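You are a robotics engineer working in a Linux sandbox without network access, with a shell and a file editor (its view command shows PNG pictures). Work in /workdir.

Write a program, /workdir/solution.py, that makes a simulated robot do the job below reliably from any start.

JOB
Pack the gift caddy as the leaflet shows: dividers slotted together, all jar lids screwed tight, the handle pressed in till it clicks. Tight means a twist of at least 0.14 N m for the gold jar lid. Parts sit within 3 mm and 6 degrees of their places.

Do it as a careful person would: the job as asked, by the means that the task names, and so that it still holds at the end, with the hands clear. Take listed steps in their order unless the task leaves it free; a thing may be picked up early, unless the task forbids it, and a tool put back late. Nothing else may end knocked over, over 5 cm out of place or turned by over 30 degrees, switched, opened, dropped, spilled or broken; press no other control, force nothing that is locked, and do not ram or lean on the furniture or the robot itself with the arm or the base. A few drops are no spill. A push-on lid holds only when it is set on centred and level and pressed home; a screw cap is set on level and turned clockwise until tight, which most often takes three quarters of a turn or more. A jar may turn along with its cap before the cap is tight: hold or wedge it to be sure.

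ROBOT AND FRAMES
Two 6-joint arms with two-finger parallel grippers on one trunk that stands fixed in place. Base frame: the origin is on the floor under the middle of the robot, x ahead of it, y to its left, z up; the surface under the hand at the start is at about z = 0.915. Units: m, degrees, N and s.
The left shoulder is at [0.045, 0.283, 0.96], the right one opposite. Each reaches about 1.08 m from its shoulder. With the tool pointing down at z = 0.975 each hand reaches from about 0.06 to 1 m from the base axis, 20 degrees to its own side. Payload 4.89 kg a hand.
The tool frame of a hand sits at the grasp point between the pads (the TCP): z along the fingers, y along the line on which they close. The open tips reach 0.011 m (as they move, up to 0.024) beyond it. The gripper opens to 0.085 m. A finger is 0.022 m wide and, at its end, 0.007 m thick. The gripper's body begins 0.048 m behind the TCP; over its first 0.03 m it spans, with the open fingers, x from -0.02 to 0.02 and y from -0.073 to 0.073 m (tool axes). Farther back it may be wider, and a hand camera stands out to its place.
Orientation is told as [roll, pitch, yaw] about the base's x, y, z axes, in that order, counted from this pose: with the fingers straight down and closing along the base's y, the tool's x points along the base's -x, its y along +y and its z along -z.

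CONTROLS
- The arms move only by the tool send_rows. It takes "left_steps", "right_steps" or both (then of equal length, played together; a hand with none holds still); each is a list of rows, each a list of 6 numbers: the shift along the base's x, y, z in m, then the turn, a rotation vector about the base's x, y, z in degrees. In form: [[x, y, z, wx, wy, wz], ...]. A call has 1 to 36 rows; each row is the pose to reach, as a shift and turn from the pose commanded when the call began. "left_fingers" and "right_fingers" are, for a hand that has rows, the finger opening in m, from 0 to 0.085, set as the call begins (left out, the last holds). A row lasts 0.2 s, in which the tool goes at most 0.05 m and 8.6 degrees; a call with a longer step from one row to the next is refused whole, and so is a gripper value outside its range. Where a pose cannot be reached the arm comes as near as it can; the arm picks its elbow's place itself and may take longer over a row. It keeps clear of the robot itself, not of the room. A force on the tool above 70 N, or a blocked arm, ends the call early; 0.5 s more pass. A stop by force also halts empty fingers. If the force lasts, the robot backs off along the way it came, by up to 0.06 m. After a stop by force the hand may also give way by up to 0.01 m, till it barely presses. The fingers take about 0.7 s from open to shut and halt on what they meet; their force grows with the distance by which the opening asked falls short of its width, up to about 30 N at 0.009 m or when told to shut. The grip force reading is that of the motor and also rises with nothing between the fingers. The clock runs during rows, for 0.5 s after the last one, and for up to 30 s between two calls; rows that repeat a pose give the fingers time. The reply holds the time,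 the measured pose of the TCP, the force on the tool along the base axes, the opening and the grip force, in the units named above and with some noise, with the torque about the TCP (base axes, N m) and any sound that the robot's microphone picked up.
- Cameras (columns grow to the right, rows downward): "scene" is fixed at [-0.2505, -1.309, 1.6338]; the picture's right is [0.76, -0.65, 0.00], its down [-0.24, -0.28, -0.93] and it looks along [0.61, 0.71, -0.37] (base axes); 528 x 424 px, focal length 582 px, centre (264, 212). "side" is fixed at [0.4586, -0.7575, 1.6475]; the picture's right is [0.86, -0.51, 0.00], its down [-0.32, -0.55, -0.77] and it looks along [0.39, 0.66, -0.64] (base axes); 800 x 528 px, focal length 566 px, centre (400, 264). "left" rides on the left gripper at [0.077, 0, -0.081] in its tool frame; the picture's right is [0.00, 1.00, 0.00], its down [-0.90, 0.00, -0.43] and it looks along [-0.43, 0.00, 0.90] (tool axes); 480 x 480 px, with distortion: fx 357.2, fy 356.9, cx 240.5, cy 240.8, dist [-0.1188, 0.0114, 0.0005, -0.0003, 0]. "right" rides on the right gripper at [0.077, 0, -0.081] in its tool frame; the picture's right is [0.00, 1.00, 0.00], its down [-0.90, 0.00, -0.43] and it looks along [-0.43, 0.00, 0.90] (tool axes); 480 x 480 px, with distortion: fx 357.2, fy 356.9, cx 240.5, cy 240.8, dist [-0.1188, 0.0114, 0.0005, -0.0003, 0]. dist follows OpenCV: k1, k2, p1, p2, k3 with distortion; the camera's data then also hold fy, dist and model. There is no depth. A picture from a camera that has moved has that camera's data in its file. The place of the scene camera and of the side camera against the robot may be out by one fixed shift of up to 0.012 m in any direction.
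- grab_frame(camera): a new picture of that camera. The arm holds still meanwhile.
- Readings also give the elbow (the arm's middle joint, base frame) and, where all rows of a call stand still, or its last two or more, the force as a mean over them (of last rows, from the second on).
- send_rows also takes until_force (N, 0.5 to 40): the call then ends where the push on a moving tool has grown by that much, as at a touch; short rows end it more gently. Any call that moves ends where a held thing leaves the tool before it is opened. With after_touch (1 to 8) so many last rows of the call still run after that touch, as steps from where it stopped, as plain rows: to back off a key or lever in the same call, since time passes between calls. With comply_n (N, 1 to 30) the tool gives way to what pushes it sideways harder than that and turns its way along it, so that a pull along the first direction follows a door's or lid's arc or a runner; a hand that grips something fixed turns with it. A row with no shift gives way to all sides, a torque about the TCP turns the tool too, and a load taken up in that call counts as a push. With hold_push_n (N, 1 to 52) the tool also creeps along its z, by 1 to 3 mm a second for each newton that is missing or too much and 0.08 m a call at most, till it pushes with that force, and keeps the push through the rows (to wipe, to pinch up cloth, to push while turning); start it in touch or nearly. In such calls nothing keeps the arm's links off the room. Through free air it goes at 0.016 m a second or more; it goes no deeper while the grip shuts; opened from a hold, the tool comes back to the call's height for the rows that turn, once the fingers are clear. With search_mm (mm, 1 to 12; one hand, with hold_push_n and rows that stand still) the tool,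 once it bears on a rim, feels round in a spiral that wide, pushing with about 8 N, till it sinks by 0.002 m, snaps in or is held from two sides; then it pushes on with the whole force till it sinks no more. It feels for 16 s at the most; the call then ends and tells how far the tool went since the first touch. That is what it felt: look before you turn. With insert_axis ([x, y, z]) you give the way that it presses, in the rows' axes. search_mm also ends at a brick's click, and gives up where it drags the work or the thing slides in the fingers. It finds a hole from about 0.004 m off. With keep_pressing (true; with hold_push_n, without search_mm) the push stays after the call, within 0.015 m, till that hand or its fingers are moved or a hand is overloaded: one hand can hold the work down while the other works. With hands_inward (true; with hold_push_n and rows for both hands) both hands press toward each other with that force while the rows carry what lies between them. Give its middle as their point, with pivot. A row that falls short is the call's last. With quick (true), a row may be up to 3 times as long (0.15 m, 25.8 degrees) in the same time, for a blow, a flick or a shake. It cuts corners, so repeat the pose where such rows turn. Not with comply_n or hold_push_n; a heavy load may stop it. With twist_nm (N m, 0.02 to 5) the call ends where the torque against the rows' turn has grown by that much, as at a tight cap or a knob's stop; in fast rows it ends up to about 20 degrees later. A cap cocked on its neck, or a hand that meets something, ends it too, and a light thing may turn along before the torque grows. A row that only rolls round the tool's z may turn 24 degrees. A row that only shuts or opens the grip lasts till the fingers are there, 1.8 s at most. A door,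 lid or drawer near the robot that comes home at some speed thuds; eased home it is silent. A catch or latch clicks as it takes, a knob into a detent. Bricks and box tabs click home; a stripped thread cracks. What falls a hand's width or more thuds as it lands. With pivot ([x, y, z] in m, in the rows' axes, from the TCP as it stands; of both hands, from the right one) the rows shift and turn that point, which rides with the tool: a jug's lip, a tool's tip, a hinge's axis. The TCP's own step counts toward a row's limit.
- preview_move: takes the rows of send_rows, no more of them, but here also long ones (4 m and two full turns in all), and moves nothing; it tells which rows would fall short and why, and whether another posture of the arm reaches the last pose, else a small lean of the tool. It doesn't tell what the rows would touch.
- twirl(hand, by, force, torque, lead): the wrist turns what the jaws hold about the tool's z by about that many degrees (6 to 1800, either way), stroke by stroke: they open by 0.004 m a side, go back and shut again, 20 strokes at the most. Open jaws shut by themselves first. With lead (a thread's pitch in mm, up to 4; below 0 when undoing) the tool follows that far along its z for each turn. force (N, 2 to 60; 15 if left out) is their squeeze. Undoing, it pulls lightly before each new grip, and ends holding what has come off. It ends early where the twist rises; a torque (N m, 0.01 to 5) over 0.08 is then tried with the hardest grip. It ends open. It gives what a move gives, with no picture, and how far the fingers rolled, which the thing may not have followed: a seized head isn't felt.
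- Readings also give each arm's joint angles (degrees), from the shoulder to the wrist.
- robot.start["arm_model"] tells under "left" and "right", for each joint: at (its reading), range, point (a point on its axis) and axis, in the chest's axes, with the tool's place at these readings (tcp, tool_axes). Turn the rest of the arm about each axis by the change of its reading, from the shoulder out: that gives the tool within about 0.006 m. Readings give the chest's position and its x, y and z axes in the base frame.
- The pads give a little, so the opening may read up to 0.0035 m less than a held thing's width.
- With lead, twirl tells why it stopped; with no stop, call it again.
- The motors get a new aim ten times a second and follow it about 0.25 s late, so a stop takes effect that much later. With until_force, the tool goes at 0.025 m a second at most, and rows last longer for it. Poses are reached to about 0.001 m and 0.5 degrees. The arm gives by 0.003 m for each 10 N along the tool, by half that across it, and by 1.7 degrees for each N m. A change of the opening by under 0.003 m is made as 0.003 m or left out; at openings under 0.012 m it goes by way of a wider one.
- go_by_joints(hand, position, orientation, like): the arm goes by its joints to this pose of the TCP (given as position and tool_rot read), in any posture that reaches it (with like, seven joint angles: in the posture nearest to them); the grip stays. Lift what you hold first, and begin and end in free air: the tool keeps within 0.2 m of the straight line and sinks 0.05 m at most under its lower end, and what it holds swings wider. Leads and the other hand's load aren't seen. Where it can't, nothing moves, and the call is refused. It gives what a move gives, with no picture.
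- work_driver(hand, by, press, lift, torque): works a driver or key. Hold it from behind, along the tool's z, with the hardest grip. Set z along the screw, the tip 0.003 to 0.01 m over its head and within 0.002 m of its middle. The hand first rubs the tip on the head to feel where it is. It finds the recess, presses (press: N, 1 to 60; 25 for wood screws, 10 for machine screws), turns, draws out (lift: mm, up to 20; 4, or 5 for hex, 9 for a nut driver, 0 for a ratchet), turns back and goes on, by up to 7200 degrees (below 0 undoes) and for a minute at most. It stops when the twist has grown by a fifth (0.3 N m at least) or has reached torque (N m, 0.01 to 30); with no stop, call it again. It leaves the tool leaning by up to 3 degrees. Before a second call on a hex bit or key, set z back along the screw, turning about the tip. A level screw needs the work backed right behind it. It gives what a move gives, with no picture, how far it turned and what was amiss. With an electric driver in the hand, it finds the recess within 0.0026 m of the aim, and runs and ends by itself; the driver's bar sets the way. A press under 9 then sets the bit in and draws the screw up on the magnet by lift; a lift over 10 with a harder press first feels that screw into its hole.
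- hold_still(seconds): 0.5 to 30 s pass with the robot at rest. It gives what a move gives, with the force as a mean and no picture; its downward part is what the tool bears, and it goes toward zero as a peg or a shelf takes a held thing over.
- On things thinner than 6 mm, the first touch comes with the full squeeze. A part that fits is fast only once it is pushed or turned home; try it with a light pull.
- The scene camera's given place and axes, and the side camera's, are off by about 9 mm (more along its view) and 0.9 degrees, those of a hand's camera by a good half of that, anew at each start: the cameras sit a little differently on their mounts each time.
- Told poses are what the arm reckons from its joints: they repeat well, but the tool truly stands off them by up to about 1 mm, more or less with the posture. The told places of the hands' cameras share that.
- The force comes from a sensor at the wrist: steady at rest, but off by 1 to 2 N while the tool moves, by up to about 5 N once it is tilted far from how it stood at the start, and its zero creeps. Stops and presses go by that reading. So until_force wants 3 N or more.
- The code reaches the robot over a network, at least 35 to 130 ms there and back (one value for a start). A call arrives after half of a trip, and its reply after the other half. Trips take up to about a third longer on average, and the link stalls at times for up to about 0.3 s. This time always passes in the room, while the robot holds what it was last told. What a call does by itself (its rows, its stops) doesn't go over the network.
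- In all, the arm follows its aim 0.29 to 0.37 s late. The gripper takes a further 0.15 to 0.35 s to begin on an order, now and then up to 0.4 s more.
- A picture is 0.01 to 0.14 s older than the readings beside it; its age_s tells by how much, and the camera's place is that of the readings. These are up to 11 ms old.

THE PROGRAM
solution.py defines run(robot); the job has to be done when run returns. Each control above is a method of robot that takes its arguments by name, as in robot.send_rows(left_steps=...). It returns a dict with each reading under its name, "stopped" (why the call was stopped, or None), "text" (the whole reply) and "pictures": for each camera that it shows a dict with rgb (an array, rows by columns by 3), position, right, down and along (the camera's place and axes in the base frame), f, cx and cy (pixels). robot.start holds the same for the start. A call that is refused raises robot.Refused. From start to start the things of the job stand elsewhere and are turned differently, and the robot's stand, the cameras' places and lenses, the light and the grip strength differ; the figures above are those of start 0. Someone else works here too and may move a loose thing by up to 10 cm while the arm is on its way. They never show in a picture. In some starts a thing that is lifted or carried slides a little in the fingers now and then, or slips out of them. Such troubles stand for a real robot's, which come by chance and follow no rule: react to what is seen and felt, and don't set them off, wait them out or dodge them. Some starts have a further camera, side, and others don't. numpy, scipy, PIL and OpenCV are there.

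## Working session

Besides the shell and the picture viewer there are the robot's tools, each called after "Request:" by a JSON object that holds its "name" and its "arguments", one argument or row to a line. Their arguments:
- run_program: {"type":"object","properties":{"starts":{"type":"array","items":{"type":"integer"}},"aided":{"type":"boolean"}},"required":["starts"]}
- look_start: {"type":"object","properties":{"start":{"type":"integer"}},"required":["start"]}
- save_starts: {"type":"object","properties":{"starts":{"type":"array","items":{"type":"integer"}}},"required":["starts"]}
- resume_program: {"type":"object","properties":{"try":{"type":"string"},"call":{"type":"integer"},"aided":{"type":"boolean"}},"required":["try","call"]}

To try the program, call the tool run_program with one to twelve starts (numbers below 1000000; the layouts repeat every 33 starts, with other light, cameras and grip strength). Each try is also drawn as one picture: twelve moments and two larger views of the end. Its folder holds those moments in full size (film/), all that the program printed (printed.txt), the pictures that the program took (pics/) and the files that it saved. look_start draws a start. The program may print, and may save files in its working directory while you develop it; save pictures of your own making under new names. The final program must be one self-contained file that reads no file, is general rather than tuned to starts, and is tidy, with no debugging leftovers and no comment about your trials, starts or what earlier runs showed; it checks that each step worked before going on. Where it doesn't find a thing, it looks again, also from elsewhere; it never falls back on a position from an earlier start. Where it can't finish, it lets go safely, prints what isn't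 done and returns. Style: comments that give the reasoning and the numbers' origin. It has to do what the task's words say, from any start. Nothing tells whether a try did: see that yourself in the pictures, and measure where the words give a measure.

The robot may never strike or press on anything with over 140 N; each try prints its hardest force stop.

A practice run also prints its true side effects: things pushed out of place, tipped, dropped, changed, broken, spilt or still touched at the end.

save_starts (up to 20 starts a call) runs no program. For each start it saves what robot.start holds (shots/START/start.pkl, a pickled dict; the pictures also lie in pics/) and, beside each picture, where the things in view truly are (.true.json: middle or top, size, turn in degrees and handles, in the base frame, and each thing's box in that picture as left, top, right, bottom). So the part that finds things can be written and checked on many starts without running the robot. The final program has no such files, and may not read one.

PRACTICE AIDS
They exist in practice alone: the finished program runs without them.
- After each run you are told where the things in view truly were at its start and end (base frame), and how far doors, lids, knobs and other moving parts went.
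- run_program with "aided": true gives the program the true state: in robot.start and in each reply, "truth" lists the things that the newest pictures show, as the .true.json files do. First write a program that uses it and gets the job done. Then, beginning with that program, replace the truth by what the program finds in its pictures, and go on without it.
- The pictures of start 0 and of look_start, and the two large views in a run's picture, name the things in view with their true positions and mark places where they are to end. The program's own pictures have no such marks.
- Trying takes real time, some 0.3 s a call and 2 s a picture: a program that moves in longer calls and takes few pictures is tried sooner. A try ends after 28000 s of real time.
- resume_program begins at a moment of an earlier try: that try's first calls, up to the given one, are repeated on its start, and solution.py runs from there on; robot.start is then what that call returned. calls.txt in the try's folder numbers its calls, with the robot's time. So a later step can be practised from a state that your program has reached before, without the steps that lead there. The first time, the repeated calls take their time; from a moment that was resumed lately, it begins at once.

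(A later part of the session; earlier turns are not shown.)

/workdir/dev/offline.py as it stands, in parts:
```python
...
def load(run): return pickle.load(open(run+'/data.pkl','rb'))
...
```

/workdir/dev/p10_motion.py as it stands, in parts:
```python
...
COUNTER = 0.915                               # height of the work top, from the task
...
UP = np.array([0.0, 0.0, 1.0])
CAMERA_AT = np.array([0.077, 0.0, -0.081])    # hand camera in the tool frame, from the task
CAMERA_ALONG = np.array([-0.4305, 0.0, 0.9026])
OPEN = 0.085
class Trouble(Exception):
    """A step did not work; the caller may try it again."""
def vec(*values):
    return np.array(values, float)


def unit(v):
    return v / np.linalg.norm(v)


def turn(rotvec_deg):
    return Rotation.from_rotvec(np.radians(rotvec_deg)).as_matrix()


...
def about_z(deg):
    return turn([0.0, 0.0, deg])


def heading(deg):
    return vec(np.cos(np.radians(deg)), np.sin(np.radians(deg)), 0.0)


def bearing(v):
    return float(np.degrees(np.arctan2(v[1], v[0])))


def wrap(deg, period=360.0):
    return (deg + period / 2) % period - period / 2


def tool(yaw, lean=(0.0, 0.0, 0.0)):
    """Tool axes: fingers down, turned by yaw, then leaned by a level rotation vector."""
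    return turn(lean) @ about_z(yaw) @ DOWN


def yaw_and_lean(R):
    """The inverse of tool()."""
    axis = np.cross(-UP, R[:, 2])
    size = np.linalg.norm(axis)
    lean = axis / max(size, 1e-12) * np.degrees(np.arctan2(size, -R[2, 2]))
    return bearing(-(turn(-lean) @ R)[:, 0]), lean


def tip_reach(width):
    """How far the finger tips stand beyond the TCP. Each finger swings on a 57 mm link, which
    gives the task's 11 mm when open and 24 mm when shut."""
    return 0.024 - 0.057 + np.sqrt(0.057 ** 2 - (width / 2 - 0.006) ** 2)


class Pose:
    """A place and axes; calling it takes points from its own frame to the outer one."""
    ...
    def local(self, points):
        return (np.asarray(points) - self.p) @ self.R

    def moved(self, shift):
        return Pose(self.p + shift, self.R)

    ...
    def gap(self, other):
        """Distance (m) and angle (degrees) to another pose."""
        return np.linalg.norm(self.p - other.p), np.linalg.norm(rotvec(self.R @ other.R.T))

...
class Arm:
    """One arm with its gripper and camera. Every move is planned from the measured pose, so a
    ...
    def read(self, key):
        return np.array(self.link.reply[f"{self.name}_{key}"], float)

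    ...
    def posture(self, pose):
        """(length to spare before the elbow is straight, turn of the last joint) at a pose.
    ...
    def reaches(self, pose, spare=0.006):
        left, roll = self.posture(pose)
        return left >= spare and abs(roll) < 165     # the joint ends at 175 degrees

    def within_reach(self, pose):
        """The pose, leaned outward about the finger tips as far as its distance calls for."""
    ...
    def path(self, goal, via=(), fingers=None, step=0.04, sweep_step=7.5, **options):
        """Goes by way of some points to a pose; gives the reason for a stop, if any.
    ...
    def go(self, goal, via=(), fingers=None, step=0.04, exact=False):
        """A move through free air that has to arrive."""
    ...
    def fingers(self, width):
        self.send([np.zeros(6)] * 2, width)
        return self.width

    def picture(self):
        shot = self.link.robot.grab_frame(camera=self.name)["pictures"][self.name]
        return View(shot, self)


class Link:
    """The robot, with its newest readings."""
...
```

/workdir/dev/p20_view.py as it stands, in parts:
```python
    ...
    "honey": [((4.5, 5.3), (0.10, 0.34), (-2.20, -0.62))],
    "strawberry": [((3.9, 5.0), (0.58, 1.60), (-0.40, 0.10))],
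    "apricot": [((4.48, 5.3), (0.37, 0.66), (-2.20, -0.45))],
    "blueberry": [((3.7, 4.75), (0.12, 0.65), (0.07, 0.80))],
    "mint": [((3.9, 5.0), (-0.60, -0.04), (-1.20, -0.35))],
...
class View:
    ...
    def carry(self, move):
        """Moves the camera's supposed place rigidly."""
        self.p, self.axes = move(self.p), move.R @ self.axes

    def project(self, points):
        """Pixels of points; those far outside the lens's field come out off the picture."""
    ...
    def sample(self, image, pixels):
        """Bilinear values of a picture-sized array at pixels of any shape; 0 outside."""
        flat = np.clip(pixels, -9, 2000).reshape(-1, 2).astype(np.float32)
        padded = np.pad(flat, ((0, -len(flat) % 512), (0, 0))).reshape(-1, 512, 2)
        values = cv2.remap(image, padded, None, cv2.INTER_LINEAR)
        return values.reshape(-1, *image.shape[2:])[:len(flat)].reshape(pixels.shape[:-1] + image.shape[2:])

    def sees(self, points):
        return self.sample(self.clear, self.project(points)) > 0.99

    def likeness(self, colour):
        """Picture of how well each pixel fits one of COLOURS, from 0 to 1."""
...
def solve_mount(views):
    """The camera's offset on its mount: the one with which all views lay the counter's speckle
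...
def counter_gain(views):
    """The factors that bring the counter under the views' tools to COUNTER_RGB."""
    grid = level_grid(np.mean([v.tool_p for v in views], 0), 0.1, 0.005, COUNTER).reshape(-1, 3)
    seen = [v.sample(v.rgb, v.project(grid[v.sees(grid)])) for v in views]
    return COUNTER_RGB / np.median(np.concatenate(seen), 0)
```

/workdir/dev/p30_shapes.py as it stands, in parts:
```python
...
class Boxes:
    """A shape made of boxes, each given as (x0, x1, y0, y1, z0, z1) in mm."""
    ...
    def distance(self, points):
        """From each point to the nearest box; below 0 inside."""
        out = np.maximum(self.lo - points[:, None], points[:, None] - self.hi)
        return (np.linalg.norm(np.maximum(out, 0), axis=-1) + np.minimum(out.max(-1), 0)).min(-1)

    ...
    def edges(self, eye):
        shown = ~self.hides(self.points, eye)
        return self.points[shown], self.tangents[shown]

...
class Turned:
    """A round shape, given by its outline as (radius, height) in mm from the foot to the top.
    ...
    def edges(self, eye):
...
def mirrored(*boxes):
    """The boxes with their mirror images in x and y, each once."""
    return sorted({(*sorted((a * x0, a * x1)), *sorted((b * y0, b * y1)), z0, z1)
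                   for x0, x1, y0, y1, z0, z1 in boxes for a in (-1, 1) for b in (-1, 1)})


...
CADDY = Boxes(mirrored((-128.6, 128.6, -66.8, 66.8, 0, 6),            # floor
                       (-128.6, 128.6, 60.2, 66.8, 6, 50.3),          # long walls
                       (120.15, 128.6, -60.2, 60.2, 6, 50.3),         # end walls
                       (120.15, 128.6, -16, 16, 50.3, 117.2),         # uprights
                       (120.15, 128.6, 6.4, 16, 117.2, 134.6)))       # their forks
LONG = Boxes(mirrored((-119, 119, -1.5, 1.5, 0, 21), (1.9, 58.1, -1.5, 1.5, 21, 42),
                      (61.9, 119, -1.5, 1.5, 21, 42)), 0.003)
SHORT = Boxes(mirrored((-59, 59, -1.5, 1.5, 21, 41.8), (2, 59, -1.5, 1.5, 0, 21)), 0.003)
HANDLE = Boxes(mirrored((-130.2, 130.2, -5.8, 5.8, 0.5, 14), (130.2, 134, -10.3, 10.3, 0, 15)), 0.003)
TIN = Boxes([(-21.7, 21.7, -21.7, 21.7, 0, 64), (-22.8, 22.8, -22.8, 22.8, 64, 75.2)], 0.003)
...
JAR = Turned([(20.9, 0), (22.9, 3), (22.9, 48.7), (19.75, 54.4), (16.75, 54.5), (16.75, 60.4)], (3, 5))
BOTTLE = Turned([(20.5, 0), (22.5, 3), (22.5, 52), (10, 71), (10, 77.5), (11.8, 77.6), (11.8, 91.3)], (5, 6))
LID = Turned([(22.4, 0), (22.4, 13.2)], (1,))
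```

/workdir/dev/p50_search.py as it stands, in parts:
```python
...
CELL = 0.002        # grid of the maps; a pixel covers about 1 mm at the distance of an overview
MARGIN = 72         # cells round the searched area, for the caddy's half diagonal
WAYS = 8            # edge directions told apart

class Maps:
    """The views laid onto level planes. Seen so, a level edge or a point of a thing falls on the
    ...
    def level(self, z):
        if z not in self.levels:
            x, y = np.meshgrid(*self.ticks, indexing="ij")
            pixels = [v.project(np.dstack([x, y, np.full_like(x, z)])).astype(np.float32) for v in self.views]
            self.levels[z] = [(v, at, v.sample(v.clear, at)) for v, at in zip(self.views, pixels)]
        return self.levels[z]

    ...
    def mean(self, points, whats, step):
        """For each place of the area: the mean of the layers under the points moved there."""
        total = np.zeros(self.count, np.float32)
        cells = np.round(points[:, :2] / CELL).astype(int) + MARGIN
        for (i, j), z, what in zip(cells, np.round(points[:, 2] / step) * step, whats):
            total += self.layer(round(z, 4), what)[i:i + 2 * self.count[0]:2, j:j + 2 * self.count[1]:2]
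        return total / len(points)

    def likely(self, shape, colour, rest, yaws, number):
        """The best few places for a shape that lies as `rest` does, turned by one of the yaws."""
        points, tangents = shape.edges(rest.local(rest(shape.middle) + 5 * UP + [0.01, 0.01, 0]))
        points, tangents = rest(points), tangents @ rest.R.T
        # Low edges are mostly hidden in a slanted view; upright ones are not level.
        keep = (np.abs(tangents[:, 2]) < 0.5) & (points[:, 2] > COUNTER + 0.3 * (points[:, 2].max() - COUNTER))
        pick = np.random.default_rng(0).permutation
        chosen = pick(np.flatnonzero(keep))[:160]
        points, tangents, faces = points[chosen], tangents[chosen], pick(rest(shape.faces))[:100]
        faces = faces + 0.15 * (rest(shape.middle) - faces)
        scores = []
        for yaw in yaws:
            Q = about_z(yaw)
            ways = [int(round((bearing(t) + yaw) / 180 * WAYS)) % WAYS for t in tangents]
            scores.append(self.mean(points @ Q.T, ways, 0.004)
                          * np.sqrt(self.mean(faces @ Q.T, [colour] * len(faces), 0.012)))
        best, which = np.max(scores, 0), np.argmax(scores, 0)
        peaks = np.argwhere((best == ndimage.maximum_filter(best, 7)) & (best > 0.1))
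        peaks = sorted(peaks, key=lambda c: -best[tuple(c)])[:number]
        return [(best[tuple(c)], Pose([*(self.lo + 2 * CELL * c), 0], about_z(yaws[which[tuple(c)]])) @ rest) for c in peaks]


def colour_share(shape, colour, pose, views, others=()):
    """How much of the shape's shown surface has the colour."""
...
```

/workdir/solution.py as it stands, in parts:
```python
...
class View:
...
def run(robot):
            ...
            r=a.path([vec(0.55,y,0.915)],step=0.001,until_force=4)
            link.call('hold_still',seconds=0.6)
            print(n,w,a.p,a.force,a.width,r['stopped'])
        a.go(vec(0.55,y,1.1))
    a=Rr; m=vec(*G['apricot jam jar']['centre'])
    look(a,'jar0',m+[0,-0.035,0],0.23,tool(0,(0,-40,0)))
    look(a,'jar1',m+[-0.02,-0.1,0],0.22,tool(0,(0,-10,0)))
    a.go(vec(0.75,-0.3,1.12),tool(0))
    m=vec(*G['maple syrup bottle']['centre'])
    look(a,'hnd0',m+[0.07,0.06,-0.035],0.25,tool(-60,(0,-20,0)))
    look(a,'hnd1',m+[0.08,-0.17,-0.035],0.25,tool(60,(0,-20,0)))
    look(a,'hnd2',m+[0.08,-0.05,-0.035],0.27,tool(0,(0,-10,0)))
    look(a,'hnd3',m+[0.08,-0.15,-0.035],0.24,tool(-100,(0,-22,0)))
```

View /workdir/tmp/a.png

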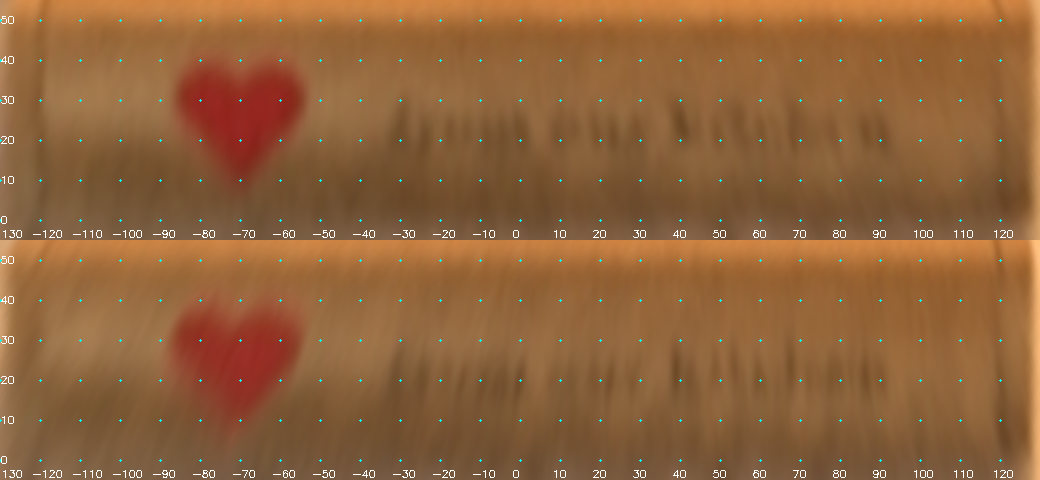

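```bash
cd /workdir && cat > dev/p60_parts.py <<'EOF'

# ---------------------------------------------------------------------------------------------
# The parts, their places in the caddy, and how the hand may hold them
# ---------------------------------------------------------------------------------------------

FLOOR = 0.006           # inside of the caddy, over its foot
BOARD = COUNTER + 0.009     # top of the board and of the tray on which the parts are laid out


@lru_cache(None)
def hand_shape(width_mm):
    """The hand in its tool frame: pads, fingers, links, body, wrist and camera. The sizes are the
    task's, and those of the fingers' backs as the cameras show them."""
    w, tip = width_mm / 2, 1000 * tip_reach(width_mm / 1000)
    links = 61 + 12 * width_mm / 85
    return Boxes(mirrored((-11, 11, w, w + 6.5, tip - 8.5, tip), (-11, 11, w, w + 12, tip - 36, tip - 8.5),
                          (-19, 19, w, w + 24, tip - 42, tip - 36), (-19, 19, w, w + 36, -48, tip - 42),
                          (-20, 20, -links, links, -78, -48), (-45, 45, -45, 45, -240, -78))
                 + [(45, 102, -25, 25, -125, -72)], 0.05)


def grips(width, tips, yaws, leans):
    """Tool poses in a part's frame, each with a cost: the finger tips' middle at one of `tips`
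    (mm), the hand turned by a yaw and leaned about the line on which the fingers close."""
    found = []
    for tip, yaw, lean in itertools.product(tips, yaws, leans):
        R = tool(yaw) @ turn([0, lean, 0])
        found.append((Pose(vec(*tip) / 1000 - R[:, 2] * tip_reach(width), R), abs(lean) / 8))
    return found


class Part:
    """One thing of the job. `seat` is its place in the caddy's frame (x, y, z in mm, and yaw),
    `period` the turn after which it looks the same (0: round), `hand` the arm on its side."""

    def __init__(self, name, shape, colour, hand, seat, period, width, holds):
        self.name, self.shape, self.colour, self.hand = name, shape, colour, hand
        self.seat = Pose(vec(*seat[:3]) / 1000, about_z(seat[3]))
        self.period, self.width, self.holds = period, width, holds
        self.pose = None            # in the base frame, once found
        self.packed = False

    def solid(self):
        """Points all over it, to keep the hand clear of."""
        shape = JAR_GLASS if self.shape is JAR else self.shape
        return self.pose(np.r_[shape.faces, shape.edges(vec(0.01, 0.01, 5))[0]])

    def seats(self):
        return [self.seat @ Pose(np.zeros(3), about_z(yaw)) for yaw in range(0, 360, self.period or 10)]


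def leaflet_parts():
    """The parts in the leaflet's order. Seen from the heart's side, x runs to the right; the cells
    are 60 mm squares, and each aim lies between a cell's middle and that of its clear space."""
    every, leans = range(0, 360, 10), (0, -8, 8, -16, 16, -24, 24)
    # A short divider is held off its middle, where the fingers pass the long one and the uprights.
    long = grips(0.003, [(0, 0, 24)], (0, 180), leans)
    short = grips(0.003, [(-37, 0, 24), (37, 0, 24)], (0, 180), leans)
    tin = grips(0.047, [(0, 0, 55)], (0, 90, 180, 270), leans)
    cap = grips(0.0236, [(0, 0, 77)], every, leans)
    neck = grips(0.0395, [(0, 0, 55.5)], every, leans)
    rim = grips(0.046, [(0, 0, 3.5)], every, leans)
    bar = grips(0.012, [(0, 0, 3)], (0, 180), (0,))
    xs = (-90.4, -30, 30, 90.4)
    return [
        Part("long divider", LONG, "card", "left", (0, 0, 6, 0), 180, 0.003, long),
        *[Part(f"short divider {k + 1}", SHORT, "card", "left", (x, 0, 6, 90), 180, 0.003, short)
          for k, x in enumerate((-60, 0, 60))],
        Part("cocoa tin", TIN, "cocoa", "left", (xs[2], 30.4, 6, 0), 90, 0.047, tin),
        Part("tea tin", TIN, "tea", "left", (xs[1], 30.4, 6, 0), 90, 0.047, tin),
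        Part("maple syrup", BOTTLE, "maple", "right", (xs[0], 30.4, 6, 0), 0, 0.0236, cap),
        Part("honey", BOTTLE, "honey", "right", (xs[3], 30.4, 6, 0), 0, 0.0236, cap),
        *[Part(f"{jam} jar", JAR, jam, "right", (x, -30.4, 6, 0), 0, 0.0395, neck)
          for jam, x in zip(("strawberry", "apricot", "blueberry", "mint"), xs)],
        *[Part(f"lid {k + 1}", LID, "gold", "right", (x, -30.4, 61, 0), 0, 0.046, rim) for k, x in enumerate(xs)],
        Part("handle", HANDLE, "walnut", "right", (0, 0, 116.7, 0), 180, 0.012, bar),
    ]


def caddy_part():
    """The caddy is held by a long wall, between two ribs."""
    walls = grips(0.0066, [(x, y, 24) for x in (-30, 30) for y in (-63.5, 63.5)], (0, 180), (0, -10, 10))
    return Part("caddy", CADDY, "pine", "left", (0, 0, 0, 0), 360, 0.0066, walls)


def heart_share(pose, views):
    """How red the spot is where the caddy's heart would be; None if no view faces that wall."""
    spot = pose(vec(*[(x, -0.0668, z) for x in np.linspace(-0.076, -0.064, 4) for z in (0.021, 0.026, 0.031)]))
    shares = [view.sample(view.likeness("heart"), view.project(spot)).mean() for view in views
              if unit(spot.mean(0) - view.p) @ pose.R[:, 1] > 0.2 and view.sees(spot).all()]
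    return max(shares, default=None)

EOF
python - <<'EOF'
s=open('/workdir/dev/p10_motion.py').read()
s="import itertools\nfrom functools import lru_cache\n\n"+s
open('/workdir/dev/p10_motion.py','w').write(s)
s=open('/workdir/dev/p30_shapes.py').read()
s=s.replace("BOTTLE = ","JAR_GLASS = Turned([(23.5, 0), (23.5, 50), (19.75, 54.4), (19.75, 66)], (3,))\nBOTTLE = ")
open('/workdir/dev/p30_shapes.py','w').write(s)
s=open('/workdir/dev/p50_search.py').read()
s=s.replace("""            pixels = [v.project(np.dstack([x, y, np.full_like(x, z)])).astype(np.float32) for v in self.views]
            self.levels[z] = [(v, at, v.sample(v.clear, at)) for v, at in zip(self.views, pixels)]
""","""            grid = np.dstack([x, y, np.full_like(x, z)])
            self.levels[z] = []
            for view in self.views:
                near = np.linalg.norm(grid - view.p, axis=-1, keepdims=True) < SIGHT
                at = np.where(near, view.project(grid), -9).astype(np.float32)
                self.levels[z].append((view, at, view.sample(view.clear, at)))
""")
s=s.replace("WAYS = 8 ","SIGHT = 0.62        # beyond this a pixel covers more than a cell's worth of detail\nWAYS = 8 ")
s=s.replace("return [(best[tuple(c)], Pose([*(self.lo + 2 * CELL * c), 0], about_z(yaws[which[tuple(c)]])) @ rest) for c in peaks]","return [Pose([*(self.lo + 2 * CELL * c), 0], about_z(yaws[which[tuple(c)]])) @ rest for c in peaks]")
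open('/workdir/dev/p50_search.py','w').write(s)
EOF
cat > dev/p70_scene.py <<'EOF'

# ---------------------------------------------------------------------------------------------
# Knowing where things are
# ---------------------------------------------------------------------------------------------

WORK_SPOT = vec(0.57, 0.03, COUNTER)    # free counter that both arms reach with the hand upright
AREA = (0.45, -0.78), (1.06, 0.86)      # the part of the counter within the arms' reach
SURE = 0.30         # rating from which a part counts as seen; look-alikes stay under about 0.2


def look_pose(target, yaw, dip, distance):
    """Tool pose whose camera looks at the target along a bearing, `dip` degrees below level."""
    R = tool(yaw, (64.5 - dip) * heading(yaw - 90))
    return Pose(target - R @ (distance * CAMERA_ALONG + CAMERA_AT), R)


class Scene:
    """The two arms, the parts, and all the looking that keeps the parts' poses up to date."""

    def __init__(self, robot):
        self.link = Link(robot)
        self.arms = {name: Arm(self.link, name) for name in ("left", "right")}
        self.caddy, self.parts = caddy_part(), leaflet_parts()

    def other(self, arm):
        return self.arms["right" if arm.name == "left" else "left"]

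    def known(self, but=None):
        return [part for part in [self.caddy, *self.parts] if part.pose is not None and part is not but]

    def covers(self, part, at=None):
        """What may hide some of the part: (shape, pose) of its neighbours."""
        at = part.pose if at is None else at
        return [(o.shape, o.pose) for o in self.known(part)
                if np.linalg.norm(o.pose.p - at.p) < (0.3 if CADDY in (o.shape, part.shape) else 0.16)]

    def set_caddy(self, pose):
        for part in self.parts:
            if part.packed:
                part.pose = pose @ self.caddy.pose.inverse @ part.pose
        self.caddy.pose = pose

    def calibrate(self, arm):
        """Finds the camera's place on its mount from five views of the bare counter. Turning the
        hand shows the sideways errors; the two leaned views show those of height and tilt."""
        for x, y in ((0.58, 0.25), (0.56, 0.12), (0.55, 0.33)):
            views = []
            for z, R in ((1.10, tool(90)), (1.15, tool(45, (0, 15, 0))), (1.10, tool(0)),
                         (1.08, tool(-45, (10, 10, 0))), (1.10, tool(-90))):
                arm.go(Pose([x, arm.side * y, z], R), fingers=OPEN)
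                views.append(arm.picture())
            mount, misfit, matches = solve_mount(views)
            if misfit < 0.0003 and matches > 100:       # sound matches agree to about 0.1 mm
                arm.mount, arm.gain = mount, counter_gain(views)
                return
        raise Trouble(f"the {arm.name} camera could not be calibrated")

    def overview(self, arm):
        """Three views of the arm's half of the counter; it ends over its own side."""
        views = []
        for y, yaw in ((0.10, 10), (0.33, 0), (0.58, -10)):
            arm.go(Pose([0.65, arm.side * y + 0.04, 1.27], tool(arm.side * yaw)), fingers=OPEN)
            views.append(arm.picture())
        return views

    def rate(self, part, pose, views, spread, reaches=(6, 4, 2, 2), more=(), axes=np.eye(3)):
        """Fits the part near a pose. The rating is high only if both edges and colour agree."""
        views = [v for v in views if np.linalg.norm(v.p - pose.p) < SIGHT]
        covers = self.covers(part, pose) + list(more)
        pose, support = fit(part.shape, pose, views, spread, covers, reaches, axes)
        share = colour_share(part.shape, part.colour, pose, views, covers) if views else 0.0
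        return pose, support ** 2 * np.sqrt(min(share / 0.4, 1))

    def search(self, part, maps):
        """The best-rated place for the part in the maps that no other known part takes up."""
        reach = np.linalg.norm(part.shape.faces[:, :2], axis=1).max()
        step = np.degrees(0.005 / reach)        # the ends then miss by 2.5 mm at most
        yaws = np.arange(0, min(part.period, 180), step) if part.period else [0]
        level = COUNTER if part is self.caddy else (COUNTER + BOARD) / 2
        tilt = 0.2 if part is self.caddy else 0.5
        best = None, 0.0
        for guess in maps.likely(part.shape, part.colour, Pose([0, 0, level]), yaws, 9):
            if self.taken(part, guess):
                continue
            found = self.rate(part, guess, maps.views, (0.004, 0.004, 0.001 if part is self.caddy else 0.004, tilt, tilt, 3))
            best = max(best, found, key=lambda f: f[1])
        return best

    def taken(self, part, pose):
        """Whether the middle of the pose lies in another known part, as a look-alike's does."""
        middle = pose(part.shape.middle)
        return any(np.linalg.norm(o.solid() - middle, axis=1).min() < 0.012
                   or np.linalg.norm(o.pose(o.shape.middle) - middle) < 0.02 for o in self.known(part)
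                   if o is not self.caddy)

    def survey(self):
        views = []
        for arm in self.arms.values():
            self.calibrate(arm)
            views += self.overview(arm)
        maps = Maps(views, *AREA)
        for part in [self.caddy, *self.parts]:
            pose, rating = self.search(part, maps)
            note(part, pose, rating)
            if rating > SURE:
                part.pose = pose
        if self.caddy.pose is not None:
            self.face_heart(views)

    def face_heart(self, views):
        """The caddy's shape is the same both ways round; the heart tells which is its front.
        Returns whether the heart itself was seen."""
        flipped = self.caddy.pose @ Pose(np.zeros(3), about_z(180))
        here, there = heart_share(self.caddy.pose, views), heart_share(flipped, views)
        if (there or 0) > max(here or 0, 0.4) or (there is None and here is not None and here < 0.1):
            self.caddy.pose = flipped
        return max(here or 0, there or 0) > 0.4

    def find(self, part, arm):
        """Looks for a part that is not where it was thought to be: first round its last place,
        from three sides, then over the whole counter."""
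        last, part.pose = part.pose, None
        for wide in (False, True):
            if wide:
                views, area = [], AREA
                for looker in self.arms.values():
                    self.rise(looker)
                    self.stand_aside(self.other(looker))
                    views += self.overview(looker)
            elif last is None:
                continue
            else:
                views, area = [], (last.p[:2] - 0.16, last.p[:2] + 0.16)    # moves go up to 0.1 m
                self.rise(arm)
                out = bearing(last.p - arm.shoulder)
                for yaw in (-35, 0, 35):
                    arm.go(arm.within_reach(look_pose(last.p, out + yaw, 58, 0.38)), fingers=OPEN)
                    views.append(arm.picture())
            pose, rating = self.search(part, Maps(views, *area))
            note(part, pose, rating)
            if rating > SURE:
                part.pose = pose
                return views
        raise Trouble(f"the {part.name} is not to be found")

    def rise(self, arm, level=1.09):
        """Takes the TCP straight up to where the empty hand clears the caddy's uprights."""
        if arm.p[2] < level - 0.002:
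            arm.go(arm.within_reach(arm.pose.moved((level - arm.p[2]) * UP)))

    def stand_aside(self, arm):
        goal = Pose([0.5, arm.side * 0.42, 1.2], tool(0))
        if arm.pose.gap(goal)[0] > 0.01:
            self.rise(arm)
            arm.go(goal, fingers=OPEN)

    def watch(self, arm, spot):
        """Sets an idle arm's camera where it sees a spot of the caddy from the side, with its
        fingers 0.17 m short of it: out of the way of the working hand and its camera."""
        goal = look_pose(vec(spot[0], spot[1], COUNTER + 0.075), -arm.side * 52, 32, 0.36)
        if arm.pose.gap(goal)[0] > 0.005:
            self.rise(arm)
            arm.go(goal, fingers=OPEN)

    def hand_cover(self, arm):
        return hand_shape(round(1000 * arm.width)), arm.pose

    def two_views(self, arm, more=()):
        """The working hand's view and the watching one's, both laid on the caddy as the working
        hand sees it. What the two arms disagree on, about 1 mm, drops out that way."""
        watcher = self.other(arm)
        side, own = watcher.picture(), arm.picture()
        more = [*more, self.hand_cover(arm)]
        seen, rating = self.rate(self.caddy, self.caddy.pose, [side], (0.003, 0.003, 0.0015, 0.15, 0.15, 1), more=more)
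        note(self.caddy, seen, rating, "side")
        if rating < 0.2:
            raise Moved("the caddy is not where it was")
        pose, support = fit(CADDY, seen, [own], (0.0012, 0.0012, 0.0008, 0.1, 0.1, 0.3),
                            self.covers(self.caddy) + more[:-1], (5, 3, 2, 2))
        note(self.caddy, pose, support, "own")
        side.carry(pose @ seen.inverse)
        self.set_caddy(pose)
        return [own, side]


class Moved(Trouble):
    pass


def note(part, pose, rating, tag=""):
    pass

EOF
cat > dev/p80_job.py <<'EOF'

# ---------------------------------------------------------------------------------------------
# Handling
# ---------------------------------------------------------------------------------------------

OVER_ALL = COUNTER + 0.15       # clears the caddy's uprights, the tallest thing on the way
OVER_PARTS = COUNTER + 0.115    # clears the bottles on the tray


class Job(Scene):
    def room(self, pose, width, points):
        """Distance between the hand at a pose and the nearest of the points."""
        near = pose.local(points[np.linalg.norm(points - pose([0, 0, -0.05]), axis=1) < 0.135])
        return hand_shape(round(1000 * width)).distance(near).min() if len(near) else 1.0

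    def crowding(self, pose, width, points):
        """A cost that starts where less than 6 mm are left round the hand."""
        return (max(0.006 - self.room(pose, width, points), 0) / 0.002) ** 2

    def plan(self, part, goals):
        """Chooses the arm, the hold and one of the part's equivalent goals: within reach and with
        room for the fingers both where it is taken and where it is let go."""
        points = np.concatenate([o.solid() for o in self.known(part)] or [np.zeros((0, 3))])
        takes = []
        for arm, (hold, cost) in itertools.product(self.arms.values(), part.holds):
            at = part.pose @ hold
            if arm.reaches(at) and arm.reaches(at.moved(0.025 * UP)):
                cost += (arm.posture(at)[1] / 100) ** 2 + 3 * (arm.name != part.hand)
                takes.append((cost + self.crowding(at, part.width + 0.014, points), arm, hold))
        best = np.inf, None, None, None
        for cost, arm, hold in sorted(takes, key=lambda take: take[0]):
            for goal in goals if cost < best[0] else ():
                at = goal @ hold
                total = cost + (arm.posture(at)[1] / 130) ** 2
                if total < best[0] and arm.reaches(at) and arm.reaches(at.moved(0.15 * UP)):
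                    total += self.crowding(at, part.width + 0.006, points)
                    best = min(best, (total, arm, hold, goal), key=lambda b: b[0])
        if best[0] > 25:
            raise Trouble(f"there is no room to take the {part.name}")
        say("plan", part.name, round(best[0], 2), best[1].name, np.round(np.r_[yaw_and_lean((part.pose @ best[2]).R)]), np.round(np.r_[yaw_and_lean((best[3] @ best[2]).R)]))
        return best[1:]

    def travel(self, arm, goal, below, fingers=None):
        """Up, across and down, so that what hangs `below` the TCP passes over everything."""
        level = OVER_ALL + below
        start, end = arm.p, goal.p
        if np.linalg.norm((end - start)[:2]) > 0.03:
            if start[2] < level - 0.04:
                self.rise(arm, level - 0.035)
            start = arm.p
            via = [vec(*(start + (end - start) * t)[:2], max(level, (start + (end - start) * t)[2])) for t in (0.2, 0.8)]
        else:
            via = []
        arm.go(goal, via, fingers)

    def feel(self, arm, goal, step, force=4.0):
        """A slow move that ends at a touch. Gives how far short of the goal that was, or None."""
        stopped = arm.path(goal, step=step, until_force=force)
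        return arm.pose.gap(goal)[0] if stopped else None

    def take(self, part, goals, watch_spot):
        """Grips the part after a fresh look at it. Gives the arm, the part's pose in the tool
        frame and the goal chosen."""
        for _ in range(4):
            if part.pose is None:
                self.find(part, self.arms[part.hand])
            arm, hold, goal = self.plan(part, goals)
            self.watch(self.other(arm), watch_spot)
            at = part.pose @ hold
            self.travel(arm, arm.within_reach(at.moved(max(0.1, OVER_PARTS + 0.035 - at.p[2]) * UP)), 0.025, OPEN)
            pose, rating = self.rate(part, part.pose, [arm.picture()], (0.003, 0.003, 0.0007, 0.3, 0.3, 2), (9, 5, 3, 2))
            note(part, pose, rating, "hover")
            if rating < 0.2:
                self.find(part, arm)
                continue
            part.pose = pose
            at = part.pose @ hold
            arm.go(at.moved(0.025 * UP + 0.0 * at.R[:, 2]), fingers=part.width + 0.016) if False else None
            arm.fingers(part.width + 0.016)
            if self.feel(arm, at.moved(0.025 * UP), 0.02, 5) is None and self.feel(arm, at, 0.004) is None:
                width = arm.fingers(max(part.width - 0.012, 0))
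                say("grip", part.name, width)
                if -0.0045 < width - part.width < 0.003:
                    return arm, hold.inverse, goal
                arm.fingers(part.width + 0.016)
            self.rise(arm)
            self.find(part, arm)
        raise Trouble(f"the {part.name} could not be gripped")

    def fetch_caddy(self):
        """Brings the caddy to where both arms reach it, its heart toward the robot."""
        caddy, goal = self.caddy, Pose(WORK_SPOT, about_z(-90))
        for _ in range(4):
            arm, held, _ = self.take(caddy, [goal], WORK_SPOT)
            arm.go(arm.pose.moved(0.02 * UP), step=0.01)
            # It is turned only once it is well clear of the leaflet and the parts.
            arm.go(Pose(WORK_SPOT + 0.02 * UP, caddy.pose.R) @ held.inverse, step=0.02)
            say("force", arm.force, arm.torque)
            arm.go(goal.moved(0.02 * UP) @ held.inverse)
            say("down", self.feel(arm, goal @ held.inverse, 0.002, 6))
            arm.fingers(0.025)
            self.rise(arm)
            caddy.pose = goal
            view = self.other(arm).picture()
            caddy.pose, rating = self.rate(caddy, goal, [view], (0.005, 0.005, 0.001, 0.1, 0.1, 3), (10, 6, 3, 2), [self.hand_cover(arm)])
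            note(caddy, caddy.pose, rating, "placed")
            if self.face_heart([view]) and abs(wrap(caddy.pose.yaw + 90)) < 15:
                return
        raise Trouble("the caddy could not be brought to the work spot")

    def line_up(self, part, arm, held, seat, height):
        """Holds the part `height` over its seat, and corrects for how both cameras see it there."""
        for _ in range(4):
            goal = (self.caddy.pose @ seat).moved(height * UP)
            arm.go(goal @ held.inverse, exact=True)
            part.pose = arm.pose @ held
            views = self.two_views(arm)
            pose, rating = self.rate(part, part.pose, views, (0.003, 0.001, 0.003, 1, 4, 1), (8, 5, 3, 2, 2),
                                     [self.hand_cover(arm)], arm.R)
            note(part, pose, rating, "held")
            part.pose, held = pose, arm.pose.inverse @ pose
            miss, twist = pose.gap((self.caddy.pose @ seat).moved(height * UP))
            say("miss", miss, twist)
            if miss < 0.001 and twist < 0.7:
                break
        arm.go((self.caddy.pose @ seat).moved(height * UP) @ held.inverse, exact=True)
        return held

    def bring(self, part, height):
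        """Takes the part and lines it up over its seat."""
        arm, held, goal = self.take(part, [self.caddy.pose @ seat for seat in part.seats()], self.caddy.pose(part.seat.p))
        seat = self.caddy.pose.inverse @ goal
        arm.go(arm.pose.moved(0.025 * UP), step=0.008)
        self.travel(arm, goal.moved(height * UP) @ held.inverse, held.p[2])
        return arm, self.line_up(part, arm, held, seat, height), seat

    def put(self, part):
        height = 0.138 if part.shape is LONG else 0.055 if part.shape in (SHORT, TIN) else 0.06
        arm, held, seat = self.bring(part, height)
        home = self.caddy.pose @ seat @ held.inverse
        short = self.feel(arm, home.moved(0.004 * UP), 0.003)
        say("down", short, arm.force)
        short = self.feel(arm, home.moved(-0.004 * UP), 0.001)
        say("down2", short, arm.force, (arm.p - home.p) * 1000)
        arm.fingers(max(part.width + 0.006, 0.014))
        arm.go(arm.pose.moved(0.03 * UP), step=0.01)
        arm.go(arm.pose.moved(0.07 * UP), fingers=OPEN)
        part.pose, part.packed = self.caddy.pose @ seat, True
        views = self.two_views(arm)
        part.pose, rating = self.rate(part, part.pose, views, (0.002, 0.002, 0.002, 1, 1, 1), more=[self.hand_cover(arm)])
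        note(part, part.pose, rating, "packed")
        say("seat error", (self.caddy.pose.local(part.pose.p) - seat.p) * 1000, part.pose.gap(self.caddy.pose @ seat)[1])

    def steps(self):
        return [self.survey, self.fetch_caddy] + [lambda part=part: self.put(part) for part in self.parts[:12]]


def say(*words):
    pass


def run(robot):
    for step in Job(robot).steps():
        step()

EOF
cat > dev/z_dev.py <<'EOF'

# ---- development wrapper ----
import pickle, os, time, traceback, copyreg
np.set_printoptions(precision=4, suppress=True, linewidth=170)
class _Robot:
    def __init__(s, r): s.r=r; s.start=r.start; s.Refused=r.Refused; s.n=0; s.truth={}; s.take(r.start)
    def take(s, rep):
        if 'truth' in rep: s.truth=rep['truth']
    def __getattr__(s, name):
        def f(**k):
            s.n+=1; rep=getattr(s.r,name)(**k); s.take(rep)
            _C.write(f"#{s.n} {name} { {a:(len(b) if 'steps' in a else b) for a,b in k.items()} }\n{rep.get('text','')[:1500]}\n"); _C.flush()
            if rep.get('stopped'): say('  STOP', rep['stopped'][:200])
            for l in rep.get('text','').splitlines():
                if any(w in l.lower() for w in ('sound','click','thud','crack')): say('  SOUND', l[:200])
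            return rep
        return f
_L=open('log.txt','w'); _C=open('replies.txt','w'); _R=None
def say(*w):
    _L.write(f"#{_R.n} "+' '.join(f'{x:.4f}' if isinstance(x,float) else str(x) for x in w)+'\n'); _L.flush()
_KEY={'lid':'lid','cocoa':'cocoa','tea':'tea t','long':'long','short':'short'}
def note(part,pose,rating,tag=''):
    if pose is None: return say(tag,part.name,'none')
    k=part.name.split()[0]; c=pose(part.shape.middle); err=''
    ts=[t for t in _R.truth if _KEY.get(k,k) in t['name']]
    if ts:
        t=min(ts,key=lambda t:np.linalg.norm(c[:2]-t['centre'][:2]))
        err=f"err {np.round((c-t['centre'])*1000,1)} {wrap(pose.yaw-t['yaw'],part.period or 360):.1f} tilt {t['tilt']}"
    say(tag,part.name,f'r={rating:.2f}',np.round(pose.p,4),f'{pose.yaw:.1f} t{pose.tilt:.1f}',err)
def _picture(self):
    shot=self.link.robot.grab_frame(camera=self.name)["pictures"][self.name]
    pickle.dump(dict(shot=shot,p=self.p,R=self.R,width=self.width,arm=self.name,mount=self.mount,gain=self.gain,truth=_R.truth),open(f'v{_R.n:04d}.pkl','wb'))
    return View(shot,self)
Arm.picture=_picture
def _state(job):
    return dict(arms={n:(a.mount,a.gain) for n,a in job.arms.items()},model=job.link.robot.start['arm_model'],chest=job.link.robot.start['chest position'],
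                parts=[{k:((v.p,v.R) if isinstance(v,Pose) else v) for k,v in vars(p).items() if k in('pose','packed','done','label')} for p in [job.caddy,*job.parts]],reply={k:v for k,v in job.link.reply.items() if k!='pictures'})
def run(robot):
    global _R
    _R=R=_Robot(robot); first=0
    if RESUME:
        S=pickle.load(open(RESUME,'rb')); R.start={**S['reply'],**R.start,'arm_model':S['model'],'chest position':S['chest']}; R.n=S['n']; first=S['step']
    job=Job(R)
    if RESUME:
        for n,(m,g) in S['arms'].items(): job.arms[n].mount,job.arms[n].gain=m,g
        for p,d in zip([job.caddy,*job.parts],S['parts']):
            for k,v in d.items(): setattr(p,k,Pose(*v) if k=='pose' and v is not None else v)
    try:
        for i,step in enumerate(job.steps()):
            if i<first: continue
            if i>=LAST: break
            pickle.dump({**_state(job),'n':R.n,'step':i},open(f's{i}.pkl','wb')); say('==== step',i,'t',job.link.reply.get('t'),'cpu',round(time.process_time()))
            step()
    except Exception:
        say(traceback.format_exc()); print(traceback.format_exc()[-600:])
EOF
cat > build.sh <<'EOF'
#!/bin/bash
# build.sh [final | LAST [RESUME]]
cd /workdir
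if [ "$1" = final ]; then cat dev/p[0-9]*.py > solution.py; else
(cat dev/p[0-9]*.py; echo "LAST=${1:-99}; RESUME='$2'"; cat dev/z_dev.py; [ -n "$3" ] && cat $3) > solution.py; fi
python -c "import ast;ast.parse(open('solution.py').read())"
EOF
chmod +x build.sh; ./build.sh 5
```

```text
(no output)
```

Request:
{"name": "run_program", "arguments": {
  "starts": [0],
  "aided": true
}}

```text
start 0: the program ran to its end; ended at 294 s after 158 calls; force stops 0; side effects: none; picture: runs/008_start0/film.png
truly, at the start (base frame, m): pine gift caddy middle [0.733, 0.084, 0.983], turned -172.0 degrees; long card divider middle [0.884, 0.473, 0.945], turned -81.0 degrees; short card divider middle [0.814, 0.533, 0.945], turned -81.0 degrees; short card divider middle [0.76, 0.524, 0.945], turned -81.0 degrees; short card divider middle [0.705, 0.515, 0.945], turned -81.0 degrees; strawberry jam jar middle [0.853, -0.345, 0.957], turned -85.0 degrees; apricot jam jar middle [0.841, -0.206, 0.957], turned -85.0 degrees; blueberry jam jar middle [0.85, -0.443, 0.957], turned 177.0 degrees; mint jelly jar middle [0.847, -0.276, 0.957], turned -85.0 degrees; maple syrup bottle middle [0.92, -0.234, 0.97], turned -85.0 degrees; blue tea tin middle [0.766, 0.378, 0.962], turned -81.0 degrees; teal cocoa tin middle [0.841, 0.39, 0.962], turned -81.0 degrees; honey bottle middle [0.917, -0.4, 0.97], turned 97.0 degrees; gold jar lid middle [0.769, -0.212, 0.93], turned -85.0 degrees; gold jar lid middle [0.775, -0.282, 0.93], turned -85.0 degrees; gold jar lid middle [0.781, -0.352, 0.93], turned -85.0 degrees
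truly, at the end (base frame, m): pine gift caddy middle [0.57, 0.032, 0.983], turned -90.0 degrees; long card divider middle [0.57, 0.032, 0.944], turned 90.0 degrees; short card divider middle [0.57, 0.032, 0.944], turned -180.0 degrees; short card divider middle [0.76, 0.524, 0.945], turned -81.0 degrees; short card divider middle [0.57, 0.091, 0.944], turned 180.0 degrees; strawberry jam jar middle [0.853, -0.345, 0.957], turned -85.0 degrees; apricot jam jar middle [0.841, -0.206, 0.957], turned -85.0 degrees; blueberry jam jar middle [0.85, -0.443, 0.957], turned 177.0 degrees; mint jelly jar middle [0.847, -0.276, 0.957], turned -85.0 degrees; maple syrup bottle middle [0.92, -0.234, 0.97], turned -85.0 degrees; blue tea tin middle [0.766, 0.378, 0.962], turned -81.0 degrees; teal cocoa tin middle [0.841, 0.39, 0.962], turned -81.0 degrees; honey bottle middle [0.917, -0.4, 0.97], turned 97.0 degrees; gold jar lid middle [0.769, -0.212, 0.93], turned -85.0 degrees; gold jar lid middle [0.775, -0.282, 0.93], turned -85.0 degrees; gold jar lid middle [0.781, -0.352, 0.93], turned -85.0 degrees
```

```bash
cd /workdir && cat runs/008_start0/log.txt | cut -c1-170; head -5 runs/008_start0/calls.txt; tail -2 runs/008_start0/calls.txt
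```

```text
#0 ==== step 0 t 0.0000 cpu 0
#32  caddy r=0.57 [0.7325 0.084  0.9155] 7.9 t0.1 err [-0.5 -0.1 -0.2] 179.9 tilt 0
#32  long divider r=0.42 [0.8852 0.4743 0.9211] 99.3 t0.0 err [ 1.2  1.2 -2.9] 0.3 tilt 0
#32  short divider 1 r=0.74 [0.7049 0.5162 0.9228] 99.1 t0.1 err [-0.1  1.2 -1.3] 0.1 tilt 0
#32  short divider 2 r=0.45 [0.8143 0.5336 0.9217] 99.2 t0.0 err [ 0.3  0.6 -2.4] 0.2 tilt 0
#32  short divider 3 r=0.43 [0.7598 0.5247 0.9217] 99.2 t0.1 err [-0.2  0.7 -2.4] 0.2 tilt 0
#32  cocoa tin r=0.39 [0.8408 0.3911 0.9243] 8.4 t0.2 err [-0.   1.1 -0.1] -0.6 tilt 0
#32  tea tin r=0.55 [0.765  0.379  0.9233] 9.1 t0.4 err [-0.8  1.2 -1.1] 0.1 tilt 0
#32  maple syrup r=0.46 [ 0.9213 -0.2343  0.9231] 0.0 t0.1 err [ 1.3 -0.3 -1.3] 85.0 tilt 0
#32  honey r=0.51 [ 0.9175 -0.3997  0.9239] 0.0 t0.1 err [ 0.5  0.4 -0.4] -97.0 tilt 0
#32  strawberry jar r=0.63 [ 0.8534 -0.345   0.9239] 0.0 t0.1 err [ 0.4 -0.  -2.9] 85.0 tilt 0
#32  apricot jar r=0.61 [ 0.8409 -0.2056  0.9242] 0.0 t0.0 err [-0.1  0.4 -2.6] 85.0 tilt 0
#32  blueberry jar r=0.58 [ 0.8505 -0.4426  0.9232] 0.0 t0.1 err [ 0.5  0.3 -3.6] -177.0 tilt 0
#32  mint jar r=0.64 [ 0.8494 -0.2759  0.921 ] 0.0 t0.0 err [ 2.4  0.1 -5.8] 85.0 tilt 0
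#32  lid 1 r=0.89 [ 0.769  -0.2116  0.9243] -0.0 t0.0 err [-0.   0.4  0.9] 85.0 tilt 0
#32  lid 2 r=0.83 [ 0.7758 -0.2815  0.923 ] -0.0 t0.0 err [ 0.8  0.4 -0.4] 85.0 tilt 0
#32  lid 3 r=0.82 [ 0.7818 -0.3516  0.9233] 0.0 t0.1 err [ 0.8  0.4 -0.1] 85.0 tilt 0
#32  lid 4 r=0.54 [ 0.7565 -0.4459  0.9227] -0.0 t0.0 err [-24.5 -93.9  -0.7] 85.0 tilt 0
#32  handle r=0.34 [ 0.9082 -0.5279  0.9197] 5.5 t0.0 
#32 ==== step 1 t 51.9000 cpu 25
#32 plan caddy 0.8000 left [ 8.  0. -0.  0.] [90.  0. -0.  0.]
#35 hover caddy r=0.67 [0.7324 0.084  0.9155] -172.2 t0.1 err [-0.7  0.  -0.2] -0.2 tilt 0
#39 grip caddy 0.0067
#41 force [ 0.1 -0.2 -2.2] [-0.12 -0.07 -0.01]
#43 down None
#46 placed caddy r=0.69 [0.5707 0.0299 0.9167] -89.4 t0.0 err [ 0.7 -0.1  1. ] 0.6 tilt 0
#46 ==== step 2 t 105.0000 cpu 25
#46 plan long divider 0.9900 left [99.  0.  0. -0.] [-89.   0.  -0.   0.]
#48 hover long divider r=0.84 [0.8838 0.474  0.9212] 99.3 t0.1 err [-0.2  1.  -2.8] 0.3 tilt 0
#52 grip long divider 0.0029
#62 side caddy r=0.67 [0.5705 0.0299 0.917 ] -89.5 t0.1 err [ 0.5 -0.2  1.3] 0.5 tilt 0
#62 own caddy r=0.79 [0.57   0.03   0.9157] -89.4 t0.1 err [ 0.  -0.1 -0. ] 0.6 tilt 0
#62 held long divider r=0.65 [0.5715 0.0296 1.0631] -89.1 t0.3 err [ 0.6 -0.5 -0.9] 0.9 tilt 0
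#62 miss 0.0037 0.4254
#68 side caddy r=0.65 [0.5706 0.0299 0.9169] -89.4 t0.1 err [ 0.6 -0.2  1.2] 0.6 tilt 0
#68 own caddy r=0.80 [0.57   0.0299 0.9156] -89.4 t0.1 err [ 0.  -0.2 -0.1] 0.6 tilt 0
#68 held long divider r=0.61 [0.5695 0.0301 1.0602] -88.9 t0.3 err [ 0.6 -0.9 -0.8] 1.1 tilt 1
#68 miss 0.0008 0.6433
#73   STOP stopped in row 19 (left hand): the force on the tool changed by as much as was asked; the commanded pose now lies on the row's line, as far along as the tool g
#73 down 0.1030 [ 0.9 -0.3 -0.2]
#77   STOP stopped in row 23 (left hand): the force on the tool changed by as much as was asked; the commanded pose now lies on the row's line, as far along as the tool g
#77 down2 0.0049 [ 0.9 -0.7  1.2] [-0.7509  1.1827  0.662 ]
#82 side caddy r=0.72 [0.5699 0.0316 0.9169] -90.0 t0.1 err [-0.  -0.5  1.2] -0.0 tilt 0
#82 own caddy r=0.80 [0.5696 0.0318 0.9154] -90.0 t0.1 err [-0.4 -0.3 -0.3] -0.0 tilt 0
#82 packed long divider r=0.52 [0.5695 0.0323 0.9219] -89.8 t0.5 err [ 0.4  0.1 -1.1] 0.2 tilt 0
#82 seat error [-0.545  -0.1039  0.5455] 0.5291
#82 ==== step 3 t 182.8000 cpu 26
#82 plan short divider 1 1.5400 left [99. -8. -1.  0.] [-0.  0.  8. -0.]
#86 hover short divider 1 r=0.88 [0.7049 0.5159 0.9228] 99.2 t0.1 err [-0.1  0.9 -1.3] 0.2 tilt 0
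#90 grip short divider 1 0.0029
#96 side caddy r=0.68 [0.5699 0.0314 0.9168] -90.0 t0.1 err [-0.1 -0.7  1.1] -0.0 tilt 0
#96 own caddy r=0.82 [0.5698 0.0322 0.9155] -90.0 t0.1 err [-0.2  0.1 -0.2] 0.0 tilt 0
#96 held short divider 1 r=0.47 [0.5684 0.092  0.9783] -0.1 t1.4 err [-0.1  0.1 -0.8] -0.1 tilt 2
#96 miss 0.0023 1.4386
#102 side caddy r=0.69 [0.5699 0.0314 0.9168] -90.0 t0.1 err [-0.1 -0.7  1.1] -0.0 tilt 0
#102 own caddy r=0.83 [0.5697 0.0323 0.9155] -90.0 t0.1 err [-0.2  0.2 -0.2] 0.0 tilt 0
#102 held short divider 1 r=0.48 [0.5695 0.0925 0.9774] 0.4 t0.3 err [-0.4  0.5 -0.7] 0.4 tilt 1
#102 miss 0.0009 0.5077
#107 down None [0.6 0.4 0.1]
#108   STOP stopped in row 8 (left hand): the force on the tool changed by as much as was asked; the commanded pose now lies on the row's line, as far along as the tool g
#108 down2 0.0052 [ 0.9 -0.3  0.8] [ 0.292  -0.4936  1.1399]
#113 side caddy r=0.69 [0.57   0.0313 0.9168] -90.0 t0.1 err [-0.  -0.7  1.1] -0.0 tilt 0
#113 own caddy r=0.82 [0.5696 0.0323 0.9153] -90.0 t0.1 err [-0.3  0.3 -0.4] -0.0 tilt 0
#113 packed short divider 1 r=0.68 [0.5694 0.0927 0.9216] 0.1 t0.1 err [-0.6  1.7 -1.5] 0.1 tilt 0
#113 seat error [-0.4052 -0.2936  0.2856] 0.1403
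#113 ==== step 4 t 233.6000 cpu 27
#113 plan short divider 2 0.6400 left [99. -0.  0.  0.] [-0.  0.  0. -0.]
#116 hover short divider 2 r=0.84 [0.8135 0.533  0.9217] 99.1 t0.0 err [-0.5 -0.  -2.4] 0.1 tilt 0
#120 grip short divider 2 0.0029
#129 side caddy r=0.70 [0.57   0.0313 0.9169] -90.0 t0.1 err [ 0.  -0.8  1.2] -0.0 tilt 0
#129 own caddy r=0.78 [0.5697 0.0316 0.9155] -90.0 t0.1 err [-0.2 -0.5 -0.2] 0.0 tilt 0
#129 held short divider 2 r=0.49 [0.5713 0.0321 0.975 ] -0.0 t3.1 err [ 0.1  0.1 -1.2] -0.0 tilt 3
#129 miss 0.0022 3.1788
#135 side caddy r=0.68 [0.57   0.0313 0.9169] -90.0 t0.1 err [ 0.  -0.8  1.2] -0.0 tilt 0
#135 own caddy r=0.83 [0.5696 0.0317 0.9156] -90.0 t0.1 err [-0.3 -0.4 -0.1] 0.0 tilt 0
#135 held short divider 2 r=0.46 [0.569  0.0308 0.9764] -0.2 t0.4 err [-0.1 -0.  -0.7] -0.2 tilt 0
#135 miss 0.0011 0.5947
#141 side caddy r=0.72 [0.57   0.0313 0.9169] -90.1 t0.1 err [ 0.  -0.8  1.2] -0.1 tilt 0
#141 own caddy r=0.80 [0.5696 0.0313 0.9156] -90.0 t0.1 err [-0.3 -0.9 -0.1] 0.0 tilt 0
#141 held short divider 2 r=0.51 [0.5705 0.0324 0.9764] -0.1 t0.1 err [-0.5 -0.6 -0.7] -0.1 tilt 1
#141 miss 0.0015 0.1233
#147 side caddy r=0.70 [0.57   0.0313 0.9169] -90.1 t0.1 err [ 0.  -0.8  1.2] -0.1 tilt 0
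#147 own caddy r=0.81 [0.5698 0.0313 0.9155] -90.0 t0.1 err [-0.1 -0.8 -0.2] 0.0 tilt 0
#147 held short divider 2 r=0.55 [0.5686 0.0316 0.9764] -0.2 t0.3 err [-0.5 -0.4 -0.7] -0.2 tilt 1
#147 miss 0.0012 0.4405
#152 down None [0.2 0.7 1.2]
#153   STOP stopped in row 8 (left hand): the force on the tool changed by as much as was asked; the commanded pose now lies on the row's line, as far along as the tool g
#153 down2 0.0055 [0.4 0.9 1.1] [-0.4545 -0.3824  1.4178]
#158 side caddy r=0.73 [0.57   0.0309 0.9169] -90.0 t0.1 err [ 0.1 -1.2  1.2] -0.0 tilt 0
#158 own caddy r=0.84 [0.5693 0.0317 0.9156] -90.0 t0.1 err [-0.6 -0.4 -0.1] 0.0 tilt 0
#158 packed short divider 2 r=0.72 [0.5695 0.0323 0.9224] 0.1 t0.1 err [-0.5  0.2 -0.7] 0.1 tilt 0
#158 seat error [-0.5872  0.1947  0.8198] 0.1783
1 3.9 s send_rows
2 4.0 s grab_frame
3 6.5 s send_rows
4 6.6 s grab_frame
5 9.1 s send_rows
157 294.1 s grab_frame
158 294.2 s grab_frame
```

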